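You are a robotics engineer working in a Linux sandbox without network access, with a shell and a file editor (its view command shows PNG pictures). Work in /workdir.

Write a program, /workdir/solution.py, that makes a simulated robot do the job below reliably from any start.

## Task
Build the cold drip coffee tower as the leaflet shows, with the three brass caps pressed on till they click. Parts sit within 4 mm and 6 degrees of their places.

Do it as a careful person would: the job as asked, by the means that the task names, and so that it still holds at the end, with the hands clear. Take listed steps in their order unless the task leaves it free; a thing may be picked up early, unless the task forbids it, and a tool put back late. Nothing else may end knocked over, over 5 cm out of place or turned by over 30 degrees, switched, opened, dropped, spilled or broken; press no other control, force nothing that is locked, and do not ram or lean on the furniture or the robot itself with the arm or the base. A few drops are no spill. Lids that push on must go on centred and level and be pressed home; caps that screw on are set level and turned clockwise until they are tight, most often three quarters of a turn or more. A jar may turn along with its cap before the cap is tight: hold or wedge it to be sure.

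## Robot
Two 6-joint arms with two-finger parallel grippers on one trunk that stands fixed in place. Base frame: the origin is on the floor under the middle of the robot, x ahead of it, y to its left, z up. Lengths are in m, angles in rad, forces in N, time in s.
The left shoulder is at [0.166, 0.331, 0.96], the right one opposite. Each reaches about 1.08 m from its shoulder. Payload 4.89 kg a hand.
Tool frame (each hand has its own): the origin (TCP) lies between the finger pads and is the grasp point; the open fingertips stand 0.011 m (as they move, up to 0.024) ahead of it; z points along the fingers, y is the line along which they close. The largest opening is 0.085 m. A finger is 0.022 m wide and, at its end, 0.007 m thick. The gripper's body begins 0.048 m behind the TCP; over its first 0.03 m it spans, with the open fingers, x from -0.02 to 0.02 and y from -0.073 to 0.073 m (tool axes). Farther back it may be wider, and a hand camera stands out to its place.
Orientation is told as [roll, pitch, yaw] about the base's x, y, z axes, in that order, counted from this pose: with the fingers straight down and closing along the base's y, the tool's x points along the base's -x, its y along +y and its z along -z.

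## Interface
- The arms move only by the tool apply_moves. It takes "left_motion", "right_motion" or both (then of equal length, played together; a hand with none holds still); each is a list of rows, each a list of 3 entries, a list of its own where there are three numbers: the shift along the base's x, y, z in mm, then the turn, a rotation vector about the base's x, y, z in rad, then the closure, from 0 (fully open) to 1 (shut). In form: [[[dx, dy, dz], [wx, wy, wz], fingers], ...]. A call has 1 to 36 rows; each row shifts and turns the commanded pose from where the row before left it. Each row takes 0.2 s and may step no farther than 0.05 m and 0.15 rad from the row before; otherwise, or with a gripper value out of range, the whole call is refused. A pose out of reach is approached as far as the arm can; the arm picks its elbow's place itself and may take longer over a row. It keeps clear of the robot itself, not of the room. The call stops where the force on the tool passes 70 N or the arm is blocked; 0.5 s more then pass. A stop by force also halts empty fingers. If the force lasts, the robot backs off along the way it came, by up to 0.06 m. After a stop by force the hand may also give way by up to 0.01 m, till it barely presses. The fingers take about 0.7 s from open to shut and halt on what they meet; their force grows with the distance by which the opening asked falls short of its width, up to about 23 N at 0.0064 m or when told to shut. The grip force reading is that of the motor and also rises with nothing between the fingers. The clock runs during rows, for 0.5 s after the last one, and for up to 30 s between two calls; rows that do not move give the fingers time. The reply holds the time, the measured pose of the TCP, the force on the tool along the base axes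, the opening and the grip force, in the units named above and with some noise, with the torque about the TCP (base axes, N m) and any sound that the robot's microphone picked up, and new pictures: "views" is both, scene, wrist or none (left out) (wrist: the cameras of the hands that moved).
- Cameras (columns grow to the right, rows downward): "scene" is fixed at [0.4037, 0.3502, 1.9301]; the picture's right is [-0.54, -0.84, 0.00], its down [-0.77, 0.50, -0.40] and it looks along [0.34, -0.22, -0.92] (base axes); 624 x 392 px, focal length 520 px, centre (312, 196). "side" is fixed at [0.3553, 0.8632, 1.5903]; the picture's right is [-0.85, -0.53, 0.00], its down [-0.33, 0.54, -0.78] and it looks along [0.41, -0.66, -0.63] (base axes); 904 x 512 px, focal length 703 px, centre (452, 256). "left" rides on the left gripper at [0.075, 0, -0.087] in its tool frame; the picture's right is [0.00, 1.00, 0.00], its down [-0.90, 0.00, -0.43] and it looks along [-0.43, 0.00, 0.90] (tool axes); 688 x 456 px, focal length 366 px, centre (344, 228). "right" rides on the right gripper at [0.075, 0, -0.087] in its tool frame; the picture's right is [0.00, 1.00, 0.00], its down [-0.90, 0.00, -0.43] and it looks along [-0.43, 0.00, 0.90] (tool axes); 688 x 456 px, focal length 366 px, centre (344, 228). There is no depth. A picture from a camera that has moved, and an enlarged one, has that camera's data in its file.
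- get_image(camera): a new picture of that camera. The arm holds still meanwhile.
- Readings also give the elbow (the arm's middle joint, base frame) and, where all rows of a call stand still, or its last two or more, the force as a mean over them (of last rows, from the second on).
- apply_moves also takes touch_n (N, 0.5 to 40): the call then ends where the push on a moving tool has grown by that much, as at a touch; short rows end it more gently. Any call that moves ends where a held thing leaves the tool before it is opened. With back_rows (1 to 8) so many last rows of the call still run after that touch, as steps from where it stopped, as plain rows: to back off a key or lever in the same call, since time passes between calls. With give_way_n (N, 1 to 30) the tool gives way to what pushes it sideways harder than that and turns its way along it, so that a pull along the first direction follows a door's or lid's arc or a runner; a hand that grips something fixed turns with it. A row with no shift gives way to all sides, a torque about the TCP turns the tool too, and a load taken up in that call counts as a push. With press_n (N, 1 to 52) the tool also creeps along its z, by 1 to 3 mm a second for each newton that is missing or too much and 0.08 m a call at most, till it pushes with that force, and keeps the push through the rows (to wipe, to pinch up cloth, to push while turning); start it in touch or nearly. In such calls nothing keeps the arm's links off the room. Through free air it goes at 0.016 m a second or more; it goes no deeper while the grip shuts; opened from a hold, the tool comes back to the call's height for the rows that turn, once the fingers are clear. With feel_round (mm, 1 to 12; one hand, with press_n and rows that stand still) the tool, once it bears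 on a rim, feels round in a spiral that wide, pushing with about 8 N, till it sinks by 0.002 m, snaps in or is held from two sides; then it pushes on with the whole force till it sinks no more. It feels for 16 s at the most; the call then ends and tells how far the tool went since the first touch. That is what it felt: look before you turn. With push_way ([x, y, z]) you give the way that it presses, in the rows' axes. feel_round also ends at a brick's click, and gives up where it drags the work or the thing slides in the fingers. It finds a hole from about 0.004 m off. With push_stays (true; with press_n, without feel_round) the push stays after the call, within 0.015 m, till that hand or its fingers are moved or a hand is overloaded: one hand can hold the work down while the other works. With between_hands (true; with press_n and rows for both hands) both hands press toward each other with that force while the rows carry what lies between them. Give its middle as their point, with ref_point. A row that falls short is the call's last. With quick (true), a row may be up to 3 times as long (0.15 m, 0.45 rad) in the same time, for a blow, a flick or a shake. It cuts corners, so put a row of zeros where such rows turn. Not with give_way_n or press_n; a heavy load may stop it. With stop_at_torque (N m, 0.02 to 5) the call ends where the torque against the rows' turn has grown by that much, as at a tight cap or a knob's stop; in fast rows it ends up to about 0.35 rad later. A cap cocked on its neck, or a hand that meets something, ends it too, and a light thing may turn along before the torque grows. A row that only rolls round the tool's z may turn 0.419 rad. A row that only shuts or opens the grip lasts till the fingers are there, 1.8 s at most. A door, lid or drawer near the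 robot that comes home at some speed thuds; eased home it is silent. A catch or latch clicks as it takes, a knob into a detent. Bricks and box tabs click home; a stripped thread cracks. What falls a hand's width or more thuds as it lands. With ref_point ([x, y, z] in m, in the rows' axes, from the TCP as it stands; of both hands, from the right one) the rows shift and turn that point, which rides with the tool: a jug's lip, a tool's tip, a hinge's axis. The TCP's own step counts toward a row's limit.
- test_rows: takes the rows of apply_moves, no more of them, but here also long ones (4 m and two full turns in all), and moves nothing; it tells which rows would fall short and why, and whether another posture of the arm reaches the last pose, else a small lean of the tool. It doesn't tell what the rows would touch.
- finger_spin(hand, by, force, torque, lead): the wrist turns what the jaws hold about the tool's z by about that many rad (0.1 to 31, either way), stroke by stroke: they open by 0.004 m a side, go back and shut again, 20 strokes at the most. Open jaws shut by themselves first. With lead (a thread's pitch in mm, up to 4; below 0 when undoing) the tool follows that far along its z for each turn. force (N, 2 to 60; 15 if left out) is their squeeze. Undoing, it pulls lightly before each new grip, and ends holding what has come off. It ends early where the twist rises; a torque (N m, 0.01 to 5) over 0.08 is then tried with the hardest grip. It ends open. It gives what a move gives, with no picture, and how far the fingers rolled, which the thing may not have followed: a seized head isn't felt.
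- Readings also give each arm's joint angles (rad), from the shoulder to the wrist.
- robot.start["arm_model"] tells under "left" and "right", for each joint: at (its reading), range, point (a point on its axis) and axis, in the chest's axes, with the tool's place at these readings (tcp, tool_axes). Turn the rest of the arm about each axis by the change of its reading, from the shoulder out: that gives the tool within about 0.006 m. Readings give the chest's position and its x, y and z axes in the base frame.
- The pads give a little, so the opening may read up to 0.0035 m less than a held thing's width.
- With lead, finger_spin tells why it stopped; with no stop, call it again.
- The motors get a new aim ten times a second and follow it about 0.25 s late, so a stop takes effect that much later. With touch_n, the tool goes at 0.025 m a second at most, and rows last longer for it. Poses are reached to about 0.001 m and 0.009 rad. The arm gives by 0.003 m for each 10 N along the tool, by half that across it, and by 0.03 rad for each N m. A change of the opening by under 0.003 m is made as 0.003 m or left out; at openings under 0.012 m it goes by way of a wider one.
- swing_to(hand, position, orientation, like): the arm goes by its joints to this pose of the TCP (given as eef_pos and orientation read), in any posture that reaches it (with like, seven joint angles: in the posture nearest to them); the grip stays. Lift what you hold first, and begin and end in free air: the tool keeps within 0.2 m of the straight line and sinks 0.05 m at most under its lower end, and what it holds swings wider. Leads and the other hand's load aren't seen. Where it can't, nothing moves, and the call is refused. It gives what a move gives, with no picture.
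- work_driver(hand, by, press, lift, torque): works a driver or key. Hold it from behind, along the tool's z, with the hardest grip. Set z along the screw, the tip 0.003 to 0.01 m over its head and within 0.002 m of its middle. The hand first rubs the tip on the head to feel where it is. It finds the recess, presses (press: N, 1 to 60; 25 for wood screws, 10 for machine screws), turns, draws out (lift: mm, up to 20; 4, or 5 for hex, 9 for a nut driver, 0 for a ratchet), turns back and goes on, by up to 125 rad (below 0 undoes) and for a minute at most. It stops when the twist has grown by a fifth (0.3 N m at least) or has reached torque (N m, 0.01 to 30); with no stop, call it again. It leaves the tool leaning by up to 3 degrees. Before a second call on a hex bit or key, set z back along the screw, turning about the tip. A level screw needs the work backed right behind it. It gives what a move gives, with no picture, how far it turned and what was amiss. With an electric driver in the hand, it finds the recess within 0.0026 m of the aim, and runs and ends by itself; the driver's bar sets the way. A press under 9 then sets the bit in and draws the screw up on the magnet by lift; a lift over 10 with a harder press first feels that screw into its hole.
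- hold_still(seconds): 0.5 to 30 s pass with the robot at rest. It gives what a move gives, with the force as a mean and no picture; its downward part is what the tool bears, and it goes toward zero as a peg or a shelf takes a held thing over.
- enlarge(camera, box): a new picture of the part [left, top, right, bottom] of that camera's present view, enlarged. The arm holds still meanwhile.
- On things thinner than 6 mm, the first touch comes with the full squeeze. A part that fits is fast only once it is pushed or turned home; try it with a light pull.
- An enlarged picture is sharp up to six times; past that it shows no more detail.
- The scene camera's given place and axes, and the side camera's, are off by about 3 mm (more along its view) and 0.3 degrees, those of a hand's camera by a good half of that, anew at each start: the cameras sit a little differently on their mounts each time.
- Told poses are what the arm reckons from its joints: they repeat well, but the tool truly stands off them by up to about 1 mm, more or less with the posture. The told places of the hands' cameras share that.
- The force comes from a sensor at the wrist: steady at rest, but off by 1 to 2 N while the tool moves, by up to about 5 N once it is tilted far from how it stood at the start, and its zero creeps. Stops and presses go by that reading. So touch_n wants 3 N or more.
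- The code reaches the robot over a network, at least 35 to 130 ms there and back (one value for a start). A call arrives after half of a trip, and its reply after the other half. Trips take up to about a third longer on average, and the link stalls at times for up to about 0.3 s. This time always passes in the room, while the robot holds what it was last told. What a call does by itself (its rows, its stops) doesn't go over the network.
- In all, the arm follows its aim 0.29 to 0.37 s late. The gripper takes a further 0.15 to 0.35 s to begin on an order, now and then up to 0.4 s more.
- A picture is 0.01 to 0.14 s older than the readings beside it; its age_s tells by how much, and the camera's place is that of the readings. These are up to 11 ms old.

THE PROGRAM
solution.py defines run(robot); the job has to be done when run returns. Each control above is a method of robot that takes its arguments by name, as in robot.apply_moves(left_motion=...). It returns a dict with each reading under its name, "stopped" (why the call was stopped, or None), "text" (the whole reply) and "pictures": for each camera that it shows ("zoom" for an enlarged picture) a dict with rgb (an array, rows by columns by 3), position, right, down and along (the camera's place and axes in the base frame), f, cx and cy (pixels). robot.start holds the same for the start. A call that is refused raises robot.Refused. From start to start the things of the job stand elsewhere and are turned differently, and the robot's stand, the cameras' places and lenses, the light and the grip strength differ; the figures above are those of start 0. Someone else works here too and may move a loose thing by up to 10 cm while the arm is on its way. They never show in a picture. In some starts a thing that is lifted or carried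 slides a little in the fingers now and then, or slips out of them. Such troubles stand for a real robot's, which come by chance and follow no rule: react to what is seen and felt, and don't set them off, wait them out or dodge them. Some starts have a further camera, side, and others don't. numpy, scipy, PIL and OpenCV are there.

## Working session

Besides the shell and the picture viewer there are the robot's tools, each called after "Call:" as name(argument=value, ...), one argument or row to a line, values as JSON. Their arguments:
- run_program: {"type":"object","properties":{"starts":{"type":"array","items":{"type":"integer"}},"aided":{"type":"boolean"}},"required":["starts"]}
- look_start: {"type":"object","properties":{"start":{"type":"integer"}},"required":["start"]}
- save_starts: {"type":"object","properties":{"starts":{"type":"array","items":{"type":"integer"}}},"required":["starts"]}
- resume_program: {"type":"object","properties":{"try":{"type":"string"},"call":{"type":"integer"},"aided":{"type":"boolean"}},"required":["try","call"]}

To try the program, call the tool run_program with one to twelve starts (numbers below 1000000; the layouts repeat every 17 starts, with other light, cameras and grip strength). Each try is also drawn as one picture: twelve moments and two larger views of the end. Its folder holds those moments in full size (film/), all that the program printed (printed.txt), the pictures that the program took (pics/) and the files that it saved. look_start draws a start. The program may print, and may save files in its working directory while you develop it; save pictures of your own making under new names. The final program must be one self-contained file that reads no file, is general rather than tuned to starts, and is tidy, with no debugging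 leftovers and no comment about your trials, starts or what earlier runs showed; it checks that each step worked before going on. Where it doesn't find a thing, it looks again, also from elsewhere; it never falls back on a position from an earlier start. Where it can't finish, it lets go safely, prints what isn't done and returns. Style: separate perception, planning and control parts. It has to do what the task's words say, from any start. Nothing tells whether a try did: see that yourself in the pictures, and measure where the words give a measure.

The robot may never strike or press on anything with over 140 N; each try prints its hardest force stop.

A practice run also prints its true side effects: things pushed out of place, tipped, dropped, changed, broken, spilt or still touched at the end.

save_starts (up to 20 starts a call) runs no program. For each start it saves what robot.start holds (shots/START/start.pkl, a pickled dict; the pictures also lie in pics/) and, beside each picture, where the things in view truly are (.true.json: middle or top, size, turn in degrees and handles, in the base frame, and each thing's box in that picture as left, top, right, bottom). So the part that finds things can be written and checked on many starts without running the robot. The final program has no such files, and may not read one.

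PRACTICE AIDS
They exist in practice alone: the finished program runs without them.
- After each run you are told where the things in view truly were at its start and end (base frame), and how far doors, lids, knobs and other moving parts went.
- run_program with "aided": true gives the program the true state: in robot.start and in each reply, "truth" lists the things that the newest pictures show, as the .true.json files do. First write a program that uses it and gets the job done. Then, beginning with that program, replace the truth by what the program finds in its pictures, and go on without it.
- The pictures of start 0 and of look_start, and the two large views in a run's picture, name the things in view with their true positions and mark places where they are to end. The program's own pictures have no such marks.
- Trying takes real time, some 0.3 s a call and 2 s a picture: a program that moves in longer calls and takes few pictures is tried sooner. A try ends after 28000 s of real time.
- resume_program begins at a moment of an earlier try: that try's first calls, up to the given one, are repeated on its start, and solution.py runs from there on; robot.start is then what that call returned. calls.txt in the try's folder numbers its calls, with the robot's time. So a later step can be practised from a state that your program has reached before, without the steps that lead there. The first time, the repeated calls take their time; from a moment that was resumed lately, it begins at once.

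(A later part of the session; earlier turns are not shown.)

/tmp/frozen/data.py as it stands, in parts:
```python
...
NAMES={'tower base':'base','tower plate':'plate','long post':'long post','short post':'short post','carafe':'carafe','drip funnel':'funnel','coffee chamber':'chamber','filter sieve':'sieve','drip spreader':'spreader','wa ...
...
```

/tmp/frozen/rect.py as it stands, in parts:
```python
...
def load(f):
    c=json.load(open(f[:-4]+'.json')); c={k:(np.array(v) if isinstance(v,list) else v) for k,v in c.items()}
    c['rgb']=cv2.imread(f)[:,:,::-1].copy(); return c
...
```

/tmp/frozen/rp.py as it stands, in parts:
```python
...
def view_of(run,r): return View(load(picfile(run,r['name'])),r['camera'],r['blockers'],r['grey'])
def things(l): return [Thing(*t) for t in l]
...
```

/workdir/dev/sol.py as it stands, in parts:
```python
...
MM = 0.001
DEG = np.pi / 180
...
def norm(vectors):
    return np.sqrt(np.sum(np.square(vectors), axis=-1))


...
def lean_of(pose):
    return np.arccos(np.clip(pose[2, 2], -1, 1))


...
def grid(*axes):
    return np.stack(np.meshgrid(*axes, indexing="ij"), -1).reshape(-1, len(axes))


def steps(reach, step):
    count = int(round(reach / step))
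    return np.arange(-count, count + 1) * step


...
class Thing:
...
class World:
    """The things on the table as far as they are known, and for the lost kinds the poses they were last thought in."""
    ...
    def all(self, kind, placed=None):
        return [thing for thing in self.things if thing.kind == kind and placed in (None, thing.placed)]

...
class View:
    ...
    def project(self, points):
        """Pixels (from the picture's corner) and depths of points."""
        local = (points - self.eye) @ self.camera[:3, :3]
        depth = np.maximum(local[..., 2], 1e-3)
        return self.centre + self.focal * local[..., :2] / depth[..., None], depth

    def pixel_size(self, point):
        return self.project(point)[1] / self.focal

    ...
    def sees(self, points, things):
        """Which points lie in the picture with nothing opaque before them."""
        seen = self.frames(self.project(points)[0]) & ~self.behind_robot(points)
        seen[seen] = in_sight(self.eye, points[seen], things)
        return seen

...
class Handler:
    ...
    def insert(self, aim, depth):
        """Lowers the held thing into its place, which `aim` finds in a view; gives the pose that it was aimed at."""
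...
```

```bash
cd /workdir && cat dev/drop.py dev/dbg.py dev/rp.py dev/viz.py dev/ed.py
```

```text
# ---- practice harness: lets parts fall on purpose (never part of the final file)
_D=dict(rng=None,done=set(),step=None,looks=0,views=[],searching=False)
_P={'long post':.25,'short post':.25,'plate':.12,'cap':.4}
_DEP={'carafe':['funnel'],'chamber':['sieve','spreader'],'sieve':['spreader'],'globe':['stopper','needle'],'stopper':['needle']}
_travel=Body.travel
def _drop_travel(self,arm,corners,pace):
    j=_S['job']; st=_D['step']; load=j.handler.load
    if _D['rng'] is None: _D['rng']=np.random.default_rng(int(abs(np.asarray(self.robot.start['pictures']['scene']['position']).sum())*1e4))
    rng=_D['rng']
    if not load or load.arm.hand!=arm.hand or st is None or st.name in _D['done'] or load.thing.kind!=st.kind: return _travel(self,arm,corners,pace)
    _D['done'].add(st.name)
    if rng.random()>_P.get(st.kind,.65): return _travel(self,arm,corners,pace)
    path=sum([swept(arm,a,b,pace) for a,b in zip(corners,corners[1:])],[])
    k=min(int(rng.integers(3,10) if rng.random()<.5 else rng.integers(3,max(len(path),4))),len(path)); h=arm.hand
    self.go({h:path[:k]})
    p=self.tool(h)@inverse(load.hold); log('  DROP',st.name,'row',k,len(path),carry(p,load.thing.shape.middle)/MM,'lean %.0f'%(lean_of(p)/DEG))
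    self.set_fingers(h,min(load.grip.width+14*MM,FULL_OPENING)); self.stand(h,2); self.set_fingers(h,0); self.slipped=True
    raise Trouble('harness drop')
Body.travel=_drop_travel
_wrap(Job,'fit_part',before=lambda self,step:_D.update(step=step))
def _vrec(v): return dict(name=v.picture.get('name'),camera=v.camera,blockers=v.blockers,grey=v.grey)
def _truths(kinds):
    T=_S['truth']; T=T['things'] if isinstance(T,dict) else T or []
    return [t for t in T if _NAMES.get(t['name'],t['name']) in kinds]
_search=Scout.search
def _search2(self,views=(),far_views=()):
    if not self.world.lost: return _search(self,views,far_views)
    w=self.world; n=_S['n']; rec=dict(things=[(t.kind,t.pose) for t in w.things],lost=dict(w.lost),far=[_vrec(v) for v in far_views],views=[],truth=list(_truths(w.lost)),missing=w.missing())
    before=list(w.things); _D.update(looks=0,rec=rec,searching=True)
    try: _search(self,views,far_views)
    finally:
        _D['searching']=False; rec['found']=[(t.kind,t.pose) for t in w.things if t not in before]; pickle.dump(rec,open('search%03d.pkl'%n,'wb'))
        loose={(t['name'],tuple(t['centre']),t['tilt']) for t in rec['truth'] if all(norm(b.middle-t['centre'])>12*MM for b in before if b.kind==_NAMES.get(t['name'],t['name']))}
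        log('  SEARCH',n,list(rec['missing']),'looks',_D['looks'],'found',[(k,Thing(k,p).middle/MM,round(lean_of(p)/DEG)) for k,p in rec['found']],'truth',[x[1:] for x in loose][:3])
Scout.search=_search2
def _looked(r,self,*a,**k):
    if _D['searching']:
        _D['looks']+=1
        if r: _D['rec']['views'].append(_vrec(r)); _D['rec']['truth']+=_truths(self.world.lost)
        if _D['looks']>9: raise Hopeless('not found')
_wrap(Pilot,'look_at',after=_looked)
def _noway(r,th,others):
    if not r:
        st=_D['step']; j=_S['job']; _D['noway']=_D.get('noway',0)+1
        pickle.dump(dict(kind=th.kind,pose=th.pose,others=[(t.kind,t.pose) for t in others],target=st.target(j.built),depth=st.depth*MM),open('noway%03d.pkl'%_S['n'],'wb'))
        th.placed=True; raise Hopeless('no way')
    log('  righting',_desc([r]),'lean %.0f'%(lean_of(r.target)/DEG))
_wrap(None,'plan_righting',after=_noway)
Job.MOST_ATTEMPTS=9
def _harness(robot):
    job=Job(robot); job.clear_done=False; skipped=[]
    left=Job.steps_left; Job.steps_left=lambda self:[s for s in left(self) if s.name not in skipped]
    while True:
        try: job.build(); break
        except Hopeless as r:
            st=job.steps_left()[0] if job.steps_left() else None
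            log('  GIVEUP',st and st.name,r); print('GIVEUP',st and st.name,r)
            if not st or 'post' in st.kind or st.kind=='plate' or len(skipped)>8: break
            for k,c in job.world.missing().items():
                KIT[k]-=c
            job.world.lost.clear(); skipped+=[st.name]+_DEP.get(st.name,[])
            if any(not job.world.all(s.kind,False) for s in job.steps_left()): break
    job.finish()
_run=_harness
# ---- development wrapper (never part of the final file)
import time, pickle, traceback, os, re
_L=open('log.txt','w'); _S=dict(n=0,truth=None,t=0,job=None,recs=[],t0=time.time(),c0=time.process_time())
np.set_printoptions(precision=1,suppress=True,linewidth=200)
def log(*a): print(*a,file=_L,flush=True)
_NAMES={'tower base':'base','tower plate':'plate','drip funnel':'funnel','coffee chamber':'chamber','filter sieve':'sieve','drip spreader':'spreader','water globe':'globe','globe stopper':'stopper'}
def _wrap(cls,name,before=None,after=None):
    f=getattr(cls,name) if cls else globals()[name]
    def g(*a,**k):
        if before: before(*a,**k)
        r=f(*a,**k)
        if after: after(r,*a,**k)
        return r
    setattr(cls,name,g) if cls else globals().__setitem__(name,g)
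def _call(r,self,control,**k):
    _S['n']+=1; _S['t']=r.get('t',_S['t'])
    for c,pic in r.get('pictures',{}).items(): _S['truth']=r.get('truth'); _S[c]=_S.get(c,0)+1; pic['name']='%s%d'%(c,_S[c])
    if control in('get_image','enlarge','test_rows'): return
    h='left' if 'left_motion' in k else 'right'
    extra={a:b for a,b in r.items() if not re.match('left|right|chest|t$|text|pictures|stopped|truth',a)}
    if r['stopped'] or extra or 'press_n' in k: log('    #%d t=%.0f'%(_S['n'],_S['t']),{a:b for a,b in k.items() if 'motion' not in a},'|',(r['stopped'] or '').split(';')[0].replace('the force on the tool changed by as much as was asked','touch'),extra,'F',r.get(h+'_force'),'z %.1f'%(r[h+'_eef_pos'][2]/MM))
_wrap(Body,'call',after=_call)
def _true(th):
    T=_S['truth']; T=T['things'] if isinstance(T,dict) else T or []
    c=[t for t in T if _NAMES.get(t['name'],t['name'])==th.kind]
    if not c: return ''
    t=min(c,key=lambda t:norm(np.array(t['centre'])-th.middle)); 
    return 'err %s tilt %s'%((th.middle-t['centre'])/MM,t['tilt'])
def _show(tag,r,parts,v,others,pivot):
    p=parts[-1]; q=p.moved(r.motion)
    log('     ',tag,v.picture.get('name'),p.kind,len(parts),'d',(carry(r.motion,pivot)-pivot)/MM,'w%.1f'%(norm(turn_between(np.eye(4),r.motion))/DEG),'sup %.2f n %d'%(r.support,r.seen),'lean %.1f'%(lean_of(q.pose)/DEG),_true(q))
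    _S['recs'].append(dict(tag=tag,name=v.picture.get('name'),camera=v.camera,blockers=v.blockers,grey=v.grey,parts=[(t.kind,t.pose) for t in parts],others=[(t.kind,t.pose) for t in others],motion=r.motion,truth=_S['truth']))
import sys
def _fit(r,self,freedom,*a,**k):
    who=sys._getframe(2).f_code.co_name
    if who in('grasp','verify','fit_bearers','fit_illusion'): _show(who,r,self.parts,self.views[0],self.others,freedom.pivot)
_wrap(EdgeFitter,'fit',after=_fit)
_wrap(None,'fit_in_hand',after=lambda r,th,tool,o,v,others,usual: _show('SLID' if r[1] else 'hand',r[0],[th],v,others,th.position))
def _conf(r,th,views,others,*a):
    if sys._getframe(2).f_code.co_name=='pick': _show('pre c%.2f'%r.colour,Fit(r.thing.pose@inverse(th.pose),r.support),[th],views[0],others,th.middle)
    elif _S['job'].built and r.merit>0.65: log('      sight',th.kind,r.thing.middle/MM,'lean %.0f yaw %.0f sup %.2f col %.2f ov %.2f'%(lean_of(r.thing.pose)/DEG,np.arctan2(*r.thing.pose[1::-1,2])/DEG,r.support,r.colour,r.overlap),_true(r.thing))
_wrap(None,'confirm',after=_conf)
def _tilt(g):
    z=g.hold[:3,2]; x=g.hold[:3,0]; return 'E' if abs(g.hold[2,1])>.9 else round(np.degrees(np.arctan2(-x[2],-z[2])))
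def _desc(p): return '+'.join(f'{x.arm.hand[0]}{"F"*x.arm.flipped}{_tilt(x.grip)}/h{x.grip.hold[2,3]/MM:.0f}/{x.cost:.1f}' for x in p) or 'FAIL'
_wrap(None,'plan_transfers',after=lambda r,th,*a,**k: log('  plan',th.kind,th.middle/MM,_desc(r)))
def _step(self,step):
    log('STEP',step.name,'#%d t=%.0f real=%.0f cpu=%.0f'%(_S['n'],_S['t'],time.time()-_S['t0'],time.process_time()-_S['c0']))
    pickle.dump(dict(things=[(t.kind,t.pose,t.placed) for t in self.world.things],built={k:self.world.things.index(v) for k,v in self.built.items() if v in self.world.things},mounts=self.body.mounts,greys=self.body.greys,closures=self.body.closures),open('state%03d.pkl'%_S['n'],'wb'))
    pickle.dump(_S['recs'],open('recs.pkl','wb'))
_wrap(Job,'fit_part',before=_step)
_wrap(Handler,'lower',after=lambda r,self,*a,**k: log('    lowered to %.1f'%(r/MM),'lateral',(self.body.tool(self.load.arm.hand)-a[0])[:2,3]/MM))
_wrap(Pilot,'look_at',after=lambda r,self,p,*a,**k: log('  look',p.mean(0)/MM,len(p),r and (r.picture['name'],r.eye/MM),self.world.missing()))
_wrap(Body,'set_fingers',after=lambda r,self,h,o: o==0 and log('    shut #%d'%_S['n'],self.opening(h)/MM,self.reading[h+'_grasp_force']))
_wrap(Trouble,'__init__',before=lambda self,*a: log('  !! #%d'%_S['n'],*a))
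_wrap(Job,'__init__',after=lambda r,self,robot: _S.update(job=self))
RESUME=None
def _resume(self):
    j=_S['job']; s=pickle.load(open(RESUME,'rb')); self.world.things[:]=[Thing(*t) for t in s['things']]
    j.built.update({k:self.world.things[i] for k,i in s['built'].items()}); self.body.mounts,self.body.greys,self.body.closures=s['mounts'],s['greys'],s['closures']
_run=run
def run(robot):
    if RESUME: Scout.survey=_resume
    try: _run(robot)
    except Exception: traceback.print_exc(limit=-4); traceback.print_exc(file=_L)
    log('END #%d t=%.0f real=%.0f cpu=%.0f'%(_S['n'],_S['t'],time.time()-_S['t0'],time.process_time()-_S['c0']))
    pickle.dump(_S['recs'],open('recs.pkl','wb'))
    print('built',len(_S['job'].built)-1,'t=%.0f'%_S['t'])
"""helpers to replay a run offline"""
from data import *; from viz import draw
import os
def picfile(run,name):
    import re; c,k=re.match(r'([a-z]+)(\d+)',name).groups()
    fs=sorted(glob.glob(f'/workdir/runs/{run}/pics/*_{c}.png'),key=lambda f:int(os.path.basename(f).split('_')[0])); fs=[f for f in fs if not os.path.basename(f).startswith('000_')]
    return fs[int(k)-1]
def state(run,n):
    s=pickle.load(open(f'/workdir/runs/{run}/state{n:03d}.pkl','rb')); w=World(); w.things=[Thing(*t) for t in s['things']]
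    return w,{k:w.things[i] for k,i in s['built'].items()},s
def recs(run): return pickle.load(open(f'/workdir/runs/{run}/recs.pkl','rb'))
def view_of(run,r): return View(load(picfile(run,r['name'])),r['camera'],r['blockers'],r['grey'])
def things(l): return [Thing(*t) for t in l]
def show(run,names,out='/tmp/o.png',cols=3,scale=0.7):
    from mont import mont; mont([picfile(run,n) for n in names],out,cols,scale,1.3)
def run_survey(run):
    f=sorted(glob.glob(f'/workdir/runs/{run}/state*.pkl'))[0]; s=pickle.load(open(f,'rb')); V=[]
    for h in HANDS:
        for k in range(2,6):
            p=load(picfile(run,f'{h}{k}')); cam=told_camera(p); T=cam@inverse(CAMERA_MOUNT)
            V.append(View(p,T@s['mounts'][h],placed_balls(T[None],hand_balls(0.0852))[0][:-3],s['greys'][h]))
    return V,things(s['things'])
from sol import *
from rect import save
def draw(view,kind,pose,others=(),pad=25,size=420,im=None):
    """crop round a thing with its model edges"""
    e=EdgeFitter([Thing(kind,pose)],[view],others).edges(np.eye(4))
    if not e: return np.zeros((size,size,3),np.uint8)
    px=view.project(e[0][1])[0]
    c=(px.max(0)+px.min(0))/2; h=(px.max(0)-px.min(0)).max()/2*1.15+3; s=size/2/h
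    A=np.array([[s,0,size/2-s*(c[0]-0.5)-0.5],[0,s,size/2-s*(c[1]-0.5)-0.5]])
    out=cv2.warpAffine(view.rgb,A,(size,size),flags=cv2.INTER_CUBIC); out=(255*(out/255.)**0.75).astype(np.uint8)
    for p in (px-c)*s+size/2-0.5: cv2.circle(out,(int(p[0]*8),int(p[1]*8)),8,(0,255,255),-1,cv2.LINE_AA,3)
    return out
def sub(p,*pairs):
    p='/workdir/'+p; s=open(p).read()
    for a,b in pairs:
        if isinstance(a,tuple):
            i=s.index(a[0]); j=s.index(a[1],i) if a[1] else len(s); s=s[:i]+b+s[j:]
        else:
            assert a in s,(p,a[:70]); s=s.replace(a,b)
    open(p,'w').write(s)
```

```bash
cd /workdir && cat dev/data.py | head -60; cat dev/mont.py; ls runs/025_start*/search*.pkl | wc -l; python - <<'E'
import pickle
r=pickle.load(open('/workdir/runs/025_start0/search037.pkl','rb'))
print(r.keys()); print(r['truth'][:2]); print(r['lost']); print([v['name'] for v in r['views']], r['missing'])
E
```

```text
import pickle,json,glob
from sol import *
NAMES={'tower base':'base','tower plate':'plate','long post':'long post','short post':'short post','carafe':'carafe','drip funnel':'funnel','coffee chamber':'chamber','filter sieve':'sieve','drip spreader':'spreader','water globe':'globe','globe stopper':'stopper'}
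def truth(s):
    out={}
    for f in glob.glob(f'/workdir/shots/{s%17}/pics/*.true.json')+glob.glob(f'/workdir/shots/{s%17+17}/pics/*.true.json'):
        for t in json.load(open(f))['things']:
            if t['name'] in NAMES:
                c=t['centre']; out[(t['name'],tuple(c))]=Thing(NAMES[t['name']],upright((c[0],c[1],t['foot_top_z'][0]),(t['yaw']+0)*DEG))
    return list(out.values())
def told_camera(p): return frame(p['position'],np.c_[p['right'],p['down'],p['along']])
def tool_of(read,hand,pic):
    R=Rotation.from_matrix(told_camera(pic)[:3,:3]@CAMERA_MOUNT[:3,:3].T).as_matrix()
    return frame(read[hand+'_eef_pos'],R)
def survey(s,calib=True):
    run='007' if s<9 else '010'
    log=pickle.load(open(f'/workdir/runs/{run}_start{s}/log.pkl','rb'))
    views={'left':[],'right':[],'scene':[],'zoom':[],'side':[]}
    mount={h:calibrate_mount([View(e['pic'],CAMERA_MOUNT) for e in log if e['cam']==h][:3]) if calib else CAMERA_MOUNT for h in HANDS}
    for e in log:
        h=e['cam']
        if h in HANDS:
            T=tool_of(e['read'],h,e['pic'])
            v=View(e['pic'],T@mount[h],placed_balls(T[None],hand_balls(0.0852))[0][:-10]); v.tool=T
        else: v=View(e['pic'],told_camera(e['pic']))
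        views[h].append(v)
    views['left']=views['left'][1:]; views['right']=views['right'][1:]
    for k in('left','right','scene'):
        g=table_grey(views[k][1:],0.74)
        for v in views[k]: v.grey=g
    return views,mount
from rect import load,save,rect,side
def closeup(f,hand='right',s=0):
    p=load(f); st=pickle.load(open(f'/workdir/shots/{s}/start.pkl','rb')); q=st['pictures'][hand]
    m=calibrate_mount([View(q,CAMERA_MOUNT)]); T=tool_of(st,hand,q)
    fix=inverse(told_camera(q))@T@m
    v=View(p,told_camera(p)@fix); v.pic=dict(p,position=v.eye,right=v.camera[:3,0],down=v.camera[:3,1],along=v.camera[:3,2]); return v
def lying(xy,yaw,r=0.011,h=0.014,z=0.74):
    return upright((xy[0],xy[1],z+r),yaw)@turn(Y*np.pi/2)@frame((0,0,-h))
def on_plane(v,px,z):
    d=v.camera[:3,:3]@np.r_[(np.array(px)-v.centre)/v.focal,1]; return v.eye+d*(z-v.eye[2])/d[2]
import sys,glob
from PIL import Image, ImageDraw
def mont(files,out,cols=3,scale=1.0,gain=1.0):
    ims=[Image.open(f).convert('RGB') for f in files]
    w=int(max(i.size[0] for i in ims)*scale); h=int(max(i.size[1] for i in ims)*scale)
    W=Image.new('RGB',(w*min(cols,len(ims)),h*((len(ims)+cols-1)//cols)))
    for k,(i,f) in enumerate(zip(ims,files)):
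        i=i.resize((int(i.size[0]*scale),int(i.size[1]*scale)),Image.LANCZOS)
        if gain!=1: i=i.point(lambda v:min(255,int(255*(v/255)**(1/gain))))
        ImageDraw.Draw(i).text((3,3),f.split('/')[-1],fill=(255,255,0))
        W.paste(i,((k%cols)*w,(k//cols)*h))
    W.save(out)
if __name__=='__main__':
    out,cols,scale=sys.argv[1],int(sys.argv[2]),float(sys.argv[3])
    mont(sys.argv[4:],out,cols,scale,1.3)
70
dict_keys(['things', 'lost', 'far', 'views', 'truth', 'missing', 'found'])
[{'name': 'carafe', 'centre': [0.78, 0.028, 0.808], 'size': [0.072, 0.072, 0.082], 'yaw': 177.0, 'tilt': 15, 'foot_top_z': [0.756, 0.86]}, {'name': 'carafe', 'centre': [0.78, 0.028, 0.808], 'size': [0.072, 0.072, 0.082], 'yaw': 177.0, 'tilt': 15, 'foot_top_z': [0.756, 0.86]}]
{'carafe': [array([[ 0.9872485 , -0.15917677,  0.00177809,  0.77921391],
       [ 0.15917458,  0.98724958,  0.00131047,  0.00473833],
       [-0.00196402, -0.00101073,  0.99999756,  0.79059371],
       [ 0.        ,  0.        ,  0.        ,  1.        ]])]}
['left9', 'left10', 'right7', 'left11', 'right8', 'left12', 'right9', 'left13', 'right10', 'right11'] {'carafe': 1}
```

```bash
cd /workdir/dev && cat > cases.py <<'E'
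"""the lost-thing cases of the harness runs"""
from rp import *
def all_cases(pattern='025_start*'):
    out=[]
    for f in sorted(glob.glob(f'/workdir/runs/{pattern}/search*.pkl'),key=lambda f:(f.split('/')[-2][:3],int(f.split('start')[1].split('/')[0]),f)):
        r=pickle.load(open(f,'rb')); r['run']=f.split('/')[-2]; r['id']=r['run'].split('start')[1]+'/'+str(int(f[-7:-4]))
        if not r['run'].startswith('025'): r['id']=r['run'][:3]+':'+r['id']
        r['kind']=list(r['missing'])[0]; known=things(r['things'])
        loose=[t for t in r['truth'] if NAMES.get(t['name'])==r['kind'] and all(norm(b.middle-t['centre'])>12*MM for b in known if b.kind==r['kind'])]
        r['true']=loose[-1] if loose else None
        out.append(r)
    return out
def world_of(r):
    w=World(things(r['things'])); w.lost={k:list(v) for k,v in r['lost'].items()}; return w
def views_of(r,n=99): return [view_of(r['run'],v) for v in r['views'][:n]]
def far_of(r): return [view_of(r['run'],v) for v in r['far']]
def crop(view,c,rad,size=260):
    px,d=view.project(np.array(c)); h=view.focal*rad/d; s=size/2/h
    A=np.array([[s,0,size/2-s*px[0]],[0,s,size/2-s*px[1]]])
    out=cv2.warpAffine(view.rgb,A,(size,size),flags=cv2.INTER_CUBIC); return (255*(out/255.)**0.75).astype(np.uint8)
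def sheet(tiles,out,cols):
    tiles=tiles+[np.zeros_like(tiles[0])]*(-len(tiles)%cols)
    cv2.imwrite(out,np.vstack([np.hstack(tiles[i:i+cols]) for i in range(0,len(tiles),cols)])[...,::-1])
def label(t,s):
    t=t.copy(); cv2.putText(t,s,(3,14),0,0.45,(255,255,0),1,cv2.LINE_AA); return t
E
cat > /tmp/c1.py <<'E'
import sys; sys.path.insert(0,'/workdir/dev')
from cases import *
np.set_printoptions(precision=0,suppress=True)
C=all_cases(); tiles=[]
for r in C:
    t=r['true']; last=r['lost'][r['kind']][0]; lm=Thing(r['kind'],last).middle
    f=[(round(lean_of(p)/DEG),Thing(k,p).middle/MM) for k,p in r['found']]
    print(r['id'],r['kind'],len(r['views']),'from',lm/MM,'true',t and (np.array(t['centre'])/MM,t['tilt'],t['yaw'],t['foot_top_z'][0],'d%.0f'%(norm((lm-t['centre'])[:2])/MM)),'found',f)
E
python /tmp/c1.py
```

```text
0/37 carafe 10 from [779.   5. 832.] true (array([780.,  28., 808.]), 15, 177.0, 0.756, 'd23') found []
0/135 long post 1 from [917. 475. 907.] true (array([1012.,  479.,  752.]), 90, -90.0, 0.739, 'd95') found [(90, array([1012.,  478.,  751.]))]
0/241 spreader 1 from [ 826. -315.  793.] true (array([ 841., -311.,  752.]), 0, 69.0, 0.74, 'd15') found [(0, array([ 841., -311.,  752.]))]
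0/281 short post 1 from [862. 272. 869.] true (array([799., 275., 757.]), 98, -89.0, 0.734, 'd63') found [(90, array([800., 273., 752.]))]
0/336 short post 1 from [819. 238. 924.] true (array([846., 209., 775.]), 99, 160.0, 0.749, 'd40') found [(91, array([849., 210., 772.]))]
0/358 base 10 from [842.  58. 757.] true (array([822.,  28., 757.]), 0, -71.0, 0.74, 'd36') found [(90, array([655.,  11., 752.]))]
1/39 carafe 10 from [732. 134. 818.] true (array([713., 132., 791.]), 25, -10.0, 0.735, 'd19') found []
1/98 long post 10 from [873. 509. 961.] true (array([907., 436., 788.]), 90, -164.0, 0.772, 'd81') found []
2/39 carafe 1 from [ 769. -152.  825.] true (array([ 769., -153.,  781.]), 0, -99.0, 0.74, 'd1') found [(0, array([ 769., -153.,  781.]))]
2/97 long post 1 from [680. 352. 848.] true (array([679., 351., 821.]), 0, -89.0, 0.74, 'd1') found [(0, array([679., 351., 821.]))]
2/187 chamber 1 from [ 853. -208.  848.] true (array([ 852., -206.,  780.]), 0, -97.0, 0.74, 'd2') found [(0, array([ 853., -207.,  780.]))]
2/225 sieve 10 from [ 863. -282.  849.] true (array([ 866., -330.,  766.]), 85, -176.0, 0.735, 'd48') found []
2/268 short post 1 from [822. 289. 877.] true (array([821., 289., 806.]), 0, -81.0, 0.74, 'd1') found [(0, array([822., 289., 806.]))]
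2/322 short post 1 from [882. 328. 878.] true (array([880., 326., 806.]), 0, -93.0, 0.74, 'd3') found [(0, array([880., 326., 806.]))]
2/452 globe 7 from [ 942. -178.  940.] true (array([984., 120., 781.]), 68, -143.0, 0.709, 'd301') found [(70, array([985., 120., 781.]))]
4/37 carafe 1 from [793. -99. 826.] true (array([ 791., -112.,  781.]), 0, -25.0, 0.74, 'd13') found [(0, array([ 791., -111.,  781.]))]
4/77 funnel 10 from [ 955. -250.  915.] true (array([ 949., -261.,  835.]), 0, -58.0, 0.815, 'd12') found []
4/190 chamber 9 from [ 941. -222.  966.] true (array([ 954., -265.,  816.]), 26, -104.0, 0.761, 'd45') found []
4/231 short post 4 from [825. 316. 853.] true (array([896., 309., 788.]), 90, -94.0, 0.775, 'd71') found [(90, array([896., 310., 788.]))]
4/289 short post 3 from [922. 304. 854.] true (array([920., 308., 789.]), 90, -98.0, 0.775, 'd5') found [(90, array([920., 308., 788.]))]
4/349 cap 2 from [735. -89. 815.] true None found [(90, array([ 797., -198.,  751.]))]
4/376 cap 10 from [ 791. -144.  751.] true None found []
4/421 cap 1 from [ 808. -184.  779.] true None found [(90, array([ 837., -193.,  751.]))]
4/463 globe 3 from [ 874.  -37. 1159.] true (array([1021.,  -81.,  782.]), 69, 27.0, 0.701, 'd153') found [(70, array([1022.,  -81.,  781.]))]
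6/54 funnel 9 from [850. -43. 878.] true (array([850., -41., 836.]), 0, -40.0, 0.816, 'd2') found []
6/85 cap 1 from [997. -86. 751.] true None found [(90, array([998., -85., 751.]))]
6/178 plate 3 from [884. 140. 979.] true (array([886., 124., 781.]), 7, -91.0, 0.76, 'd16') found [(0, array([885., 124., 783.]))]
6/215 chamber 1 from [ 850. -402.  780.] true (array([ 790., -365.,  775.]), 102, -75.0, 0.732, 'd70') found [(102, array([ 789., -366.,  775.]))]
6/239 chamber 9 from [852. -54. 974.] true (array([849., -37., 916.]), 23, 178.0, 0.861, 'd18') found []
6/299 short post 1 from [845. 242. 845.] true (array([760., 226., 752.]), 90, 89.0, 0.736, 'd87') found [(90, array([760., 226., 751.]))]
6/389 cap 1 from [672.  23. 776.] true None found [(90, array([610.,  16., 751.]))]
6/470 globe 1 from [ 949. -215. 1049.] true (array([ 951., -216.,  833.]), 0, -93.0, 0.772, 'd2') found [(0, array([ 949., -216.,  833.]))]
6/510 stopper 1 from [ 753. -371.  790.] true (array([ 752., -359.,  749.]), 0, -146.0, 0.74, 'd12') found [(0, array([ 751., -359.,  749.]))]
6/551 needle 1 from [ 958. -351. 1011.] true None found [(87, array([ 940., -404.,  813.]))]
7/37 carafe 1 from [ 843. -246.  821.] true (array([ 842., -243.,  781.]), 0, -111.0, 0.74, 'd3') found [(0, array([ 842., -242.,  781.]))]
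7/92 long post 10 from [735. 373. 853.] true (array([735., 373., 821.]), 0, -90.0, 0.74, 'd1') found []
8/55 funnel 1 from [ 947. -329.  872.] true (array([ 944., -328.,  826.]), 0, -89.0, 0.806, 'd3') found [(0, array([ 957., -328.,  826.]))]
8/127 long post 10 from [866. 170. 949.] true (array([820., 118., 771.]), 90, -29.0, 0.758, 'd70') found []
9/54 funnel 10 from [ 950. -277.  883.] true (array([ 953., -350.,  808.]), 9, -158.0, 0.783, 'd73') found []
9/166 chamber 9 from [1031. -179.  935.] true (array([1013., -183.,  773.]), 60, 60.0, 0.711, 'd19') found []
9/291 cap 10 from [709.  66. 835.] true None found []
9/357 cap 1 from [ 776. -333.  769.] true None found [(90, array([ 798., -299.,  751.]))]
9/397 globe 1 from [ 964. -146.  969.] true (array([ 952., -212.,  848.]), 68, -133.0, 0.775, 'd68') found [(180, array([1020., -210.,  801.]))]
9/402 globe 10 from [1020. -210.  801.] true (array([1037., -251.,  810.]), 28, -179.0, 0.73, 'd45') found []
12/39 carafe 1 from [ 728. -227.  819.] true (array([ 728., -227.,  781.]), 0, -12.0, 0.74, 'd0') found [(0, array([ 728., -227.,  781.]))]
12/82 funnel 10 from [876. -36. 893.] true (array([ 821., -118.,  757.]), 48, 147.0, 0.72, 'd99') found []
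12/163 long post 1 from [916. 477. 907.] true (array([916., 477., 831.]), 0, -78.0, 0.75, 'd0') found [(0, array([916., 477., 831.]))]
12/240 sieve 10 from [ 915. -344.  895.] true (array([ 772., -256.,  766.]), 85, -116.0, 0.729, 'd167') found []
12/283 short post 1 from [847. 297. 862.] true (array([773., 290., 752.]), 90, -96.0, 0.739, 'd75') found [(90, array([772., 290., 751.]))]
12/493 stopper 10 from [ 808.  -72. 1101.] true (array([ 999., -365.,    9.]), 180, -105.0, 0.0, 'd349') found []
13/37 carafe 10 from [803. -77. 833.] true (array([800., -58., 809.]), 16, 77.0, 0.757, 'd19') found []
13/152 chamber 1 from [ 854. -235.  932.] true (array([ 779., -304.,  771.]), 75, 167.0, 0.721, 'd101') found [(75, array([ 779., -304.,  771.]))]
13/292 cap 1 from [651. -97. 789.] true None found [(90, array([652.,  -8., 751.]))]
13/403 globe 6 from [ 954. -215.  950.] true (array([ 841., -234.,  781.]), 68, -107.0, 0.712, 'd114') found [(180, array([ 596., -690.,  801.]))]
13/421 globe 2 from [ 596. -690.  801.] true (array([ 841., -234.,  781.]), 68, -107.0, 0.712, 'd518') found [(70, array([ 841., -234.,  781.]))]
13/463 stopper 1 from [1039. -451.  782.] true (array([1047., -439.,  749.]), 0, -10.0, 0.74, 'd14') found [(0, array([1047., -439.,  749.]))]
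15/55 funnel 10 from [ 964. -264.  899.] true (array([ 947., -263.,  835.]), 0, -65.0, 0.815, 'd17') found []
15/129 long post 2 from [921. 473. 916.] true (array([1030.,  489.,  752.]), 90, 85.0, 0.737, 'd110') found [(90, array([1030.,  488.,  751.]))]
15/652 spreader 1 from [ 705. -115.  795.] true (array([ 704., -116.,  752.]), 0, 162.0, 0.74, 'd1') found [(0, array([ 704., -116.,  752.]))]
15/721 short post 2 from [904. 337. 896.] true (array([970., 363., 751.]), 90, 118.0, 0.738, 'd72') found [(90, array([970., 362., 752.]))]
15/848 cap 1 from [673. 124. 790.] true None found [(0, array([713., 198., 754.]))]
15/947 globe 1 from [ 884. -156.  891.] true (array([ 778., -156.,  782.]), 68, -88.0, 0.713, 'd106') found [(70, array([ 777., -157.,  781.]))]
15/990 stopper 1 from [ 834. -175.  841.] true (array([ 833., -175.,  749.]), 0, 55.0, 0.74, 'd1') found [(0, array([ 833., -175.,  749.]))]
16/37 carafe 10 from [818.  23. 831.] true (array([819.,  22., 801.]), 0, -167.0, 0.76, 'd1') found []
16/152 chamber 1 from [ 825. -202.  809.] true (array([ 824., -201.,  780.]), 0, 3.0, 0.74, 'd1') found [(0, array([ 824., -201.,  780.]))]
16/192 sieve 1 from [ 710. -103.  838.] true (array([712., -99., 771.]), 0, 137.0, 0.74, 'd5') found [(0, array([711., -99., 771.]))]
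16/281 short post 1 from [739. 101. 956.] true (array([746.,  99., 806.]), 0, -107.0, 0.74, 'd7') found [(0, array([746.,  99., 806.]))]
16/320 plate 1 from [966. 314. 808.] true (array([965., 314., 771.]), 0, 101.0, 0.765, 'd1') found [(0, array([964., 314., 771.]))]
16/415 cap 1 from [854. -72. 778.] true None found [(90, array([849., -79., 751.]))]
16/456 globe 10 from [ 834.   62. 1169.] true (array([ 833.,   61., 1085.]), 0, -75.0, 1.024, 'd1') found []
```

```bash
cd /workdir/dev && cat > /tmp/c2.py <<'E'
import sys; sys.path.insert(0,'/workdir/dev')
from cases import *
C={r['id']:r for r in all_cases()}; tiles=[]
for i in sys.argv[1:]:
    r=C[i]; c=np.array(r['true']['centre']); V=views_of(r); known=things(r['things'])
    pts=c+grid(*[steps(.02,.02)]*3)*[1,1,.3]
    m=[v.sees(pts,known).mean()/v.pixel_size(c) for v in V]
    ks=[0]+[k for k in np.argsort(m)[::-1] if k][:2]
    for k in ks: tiles.append(label(crop(V[k],c,0.1,250),f"{i} {r['kind']} v{k}"))
sheet(tiles,'/tmp/o.png',6)
E
python /tmp/c2.py 0/37 1/39 1/98 2/225 4/77 4/190 6/54 6/239 7/92 8/127
```

```text
(no output)
```

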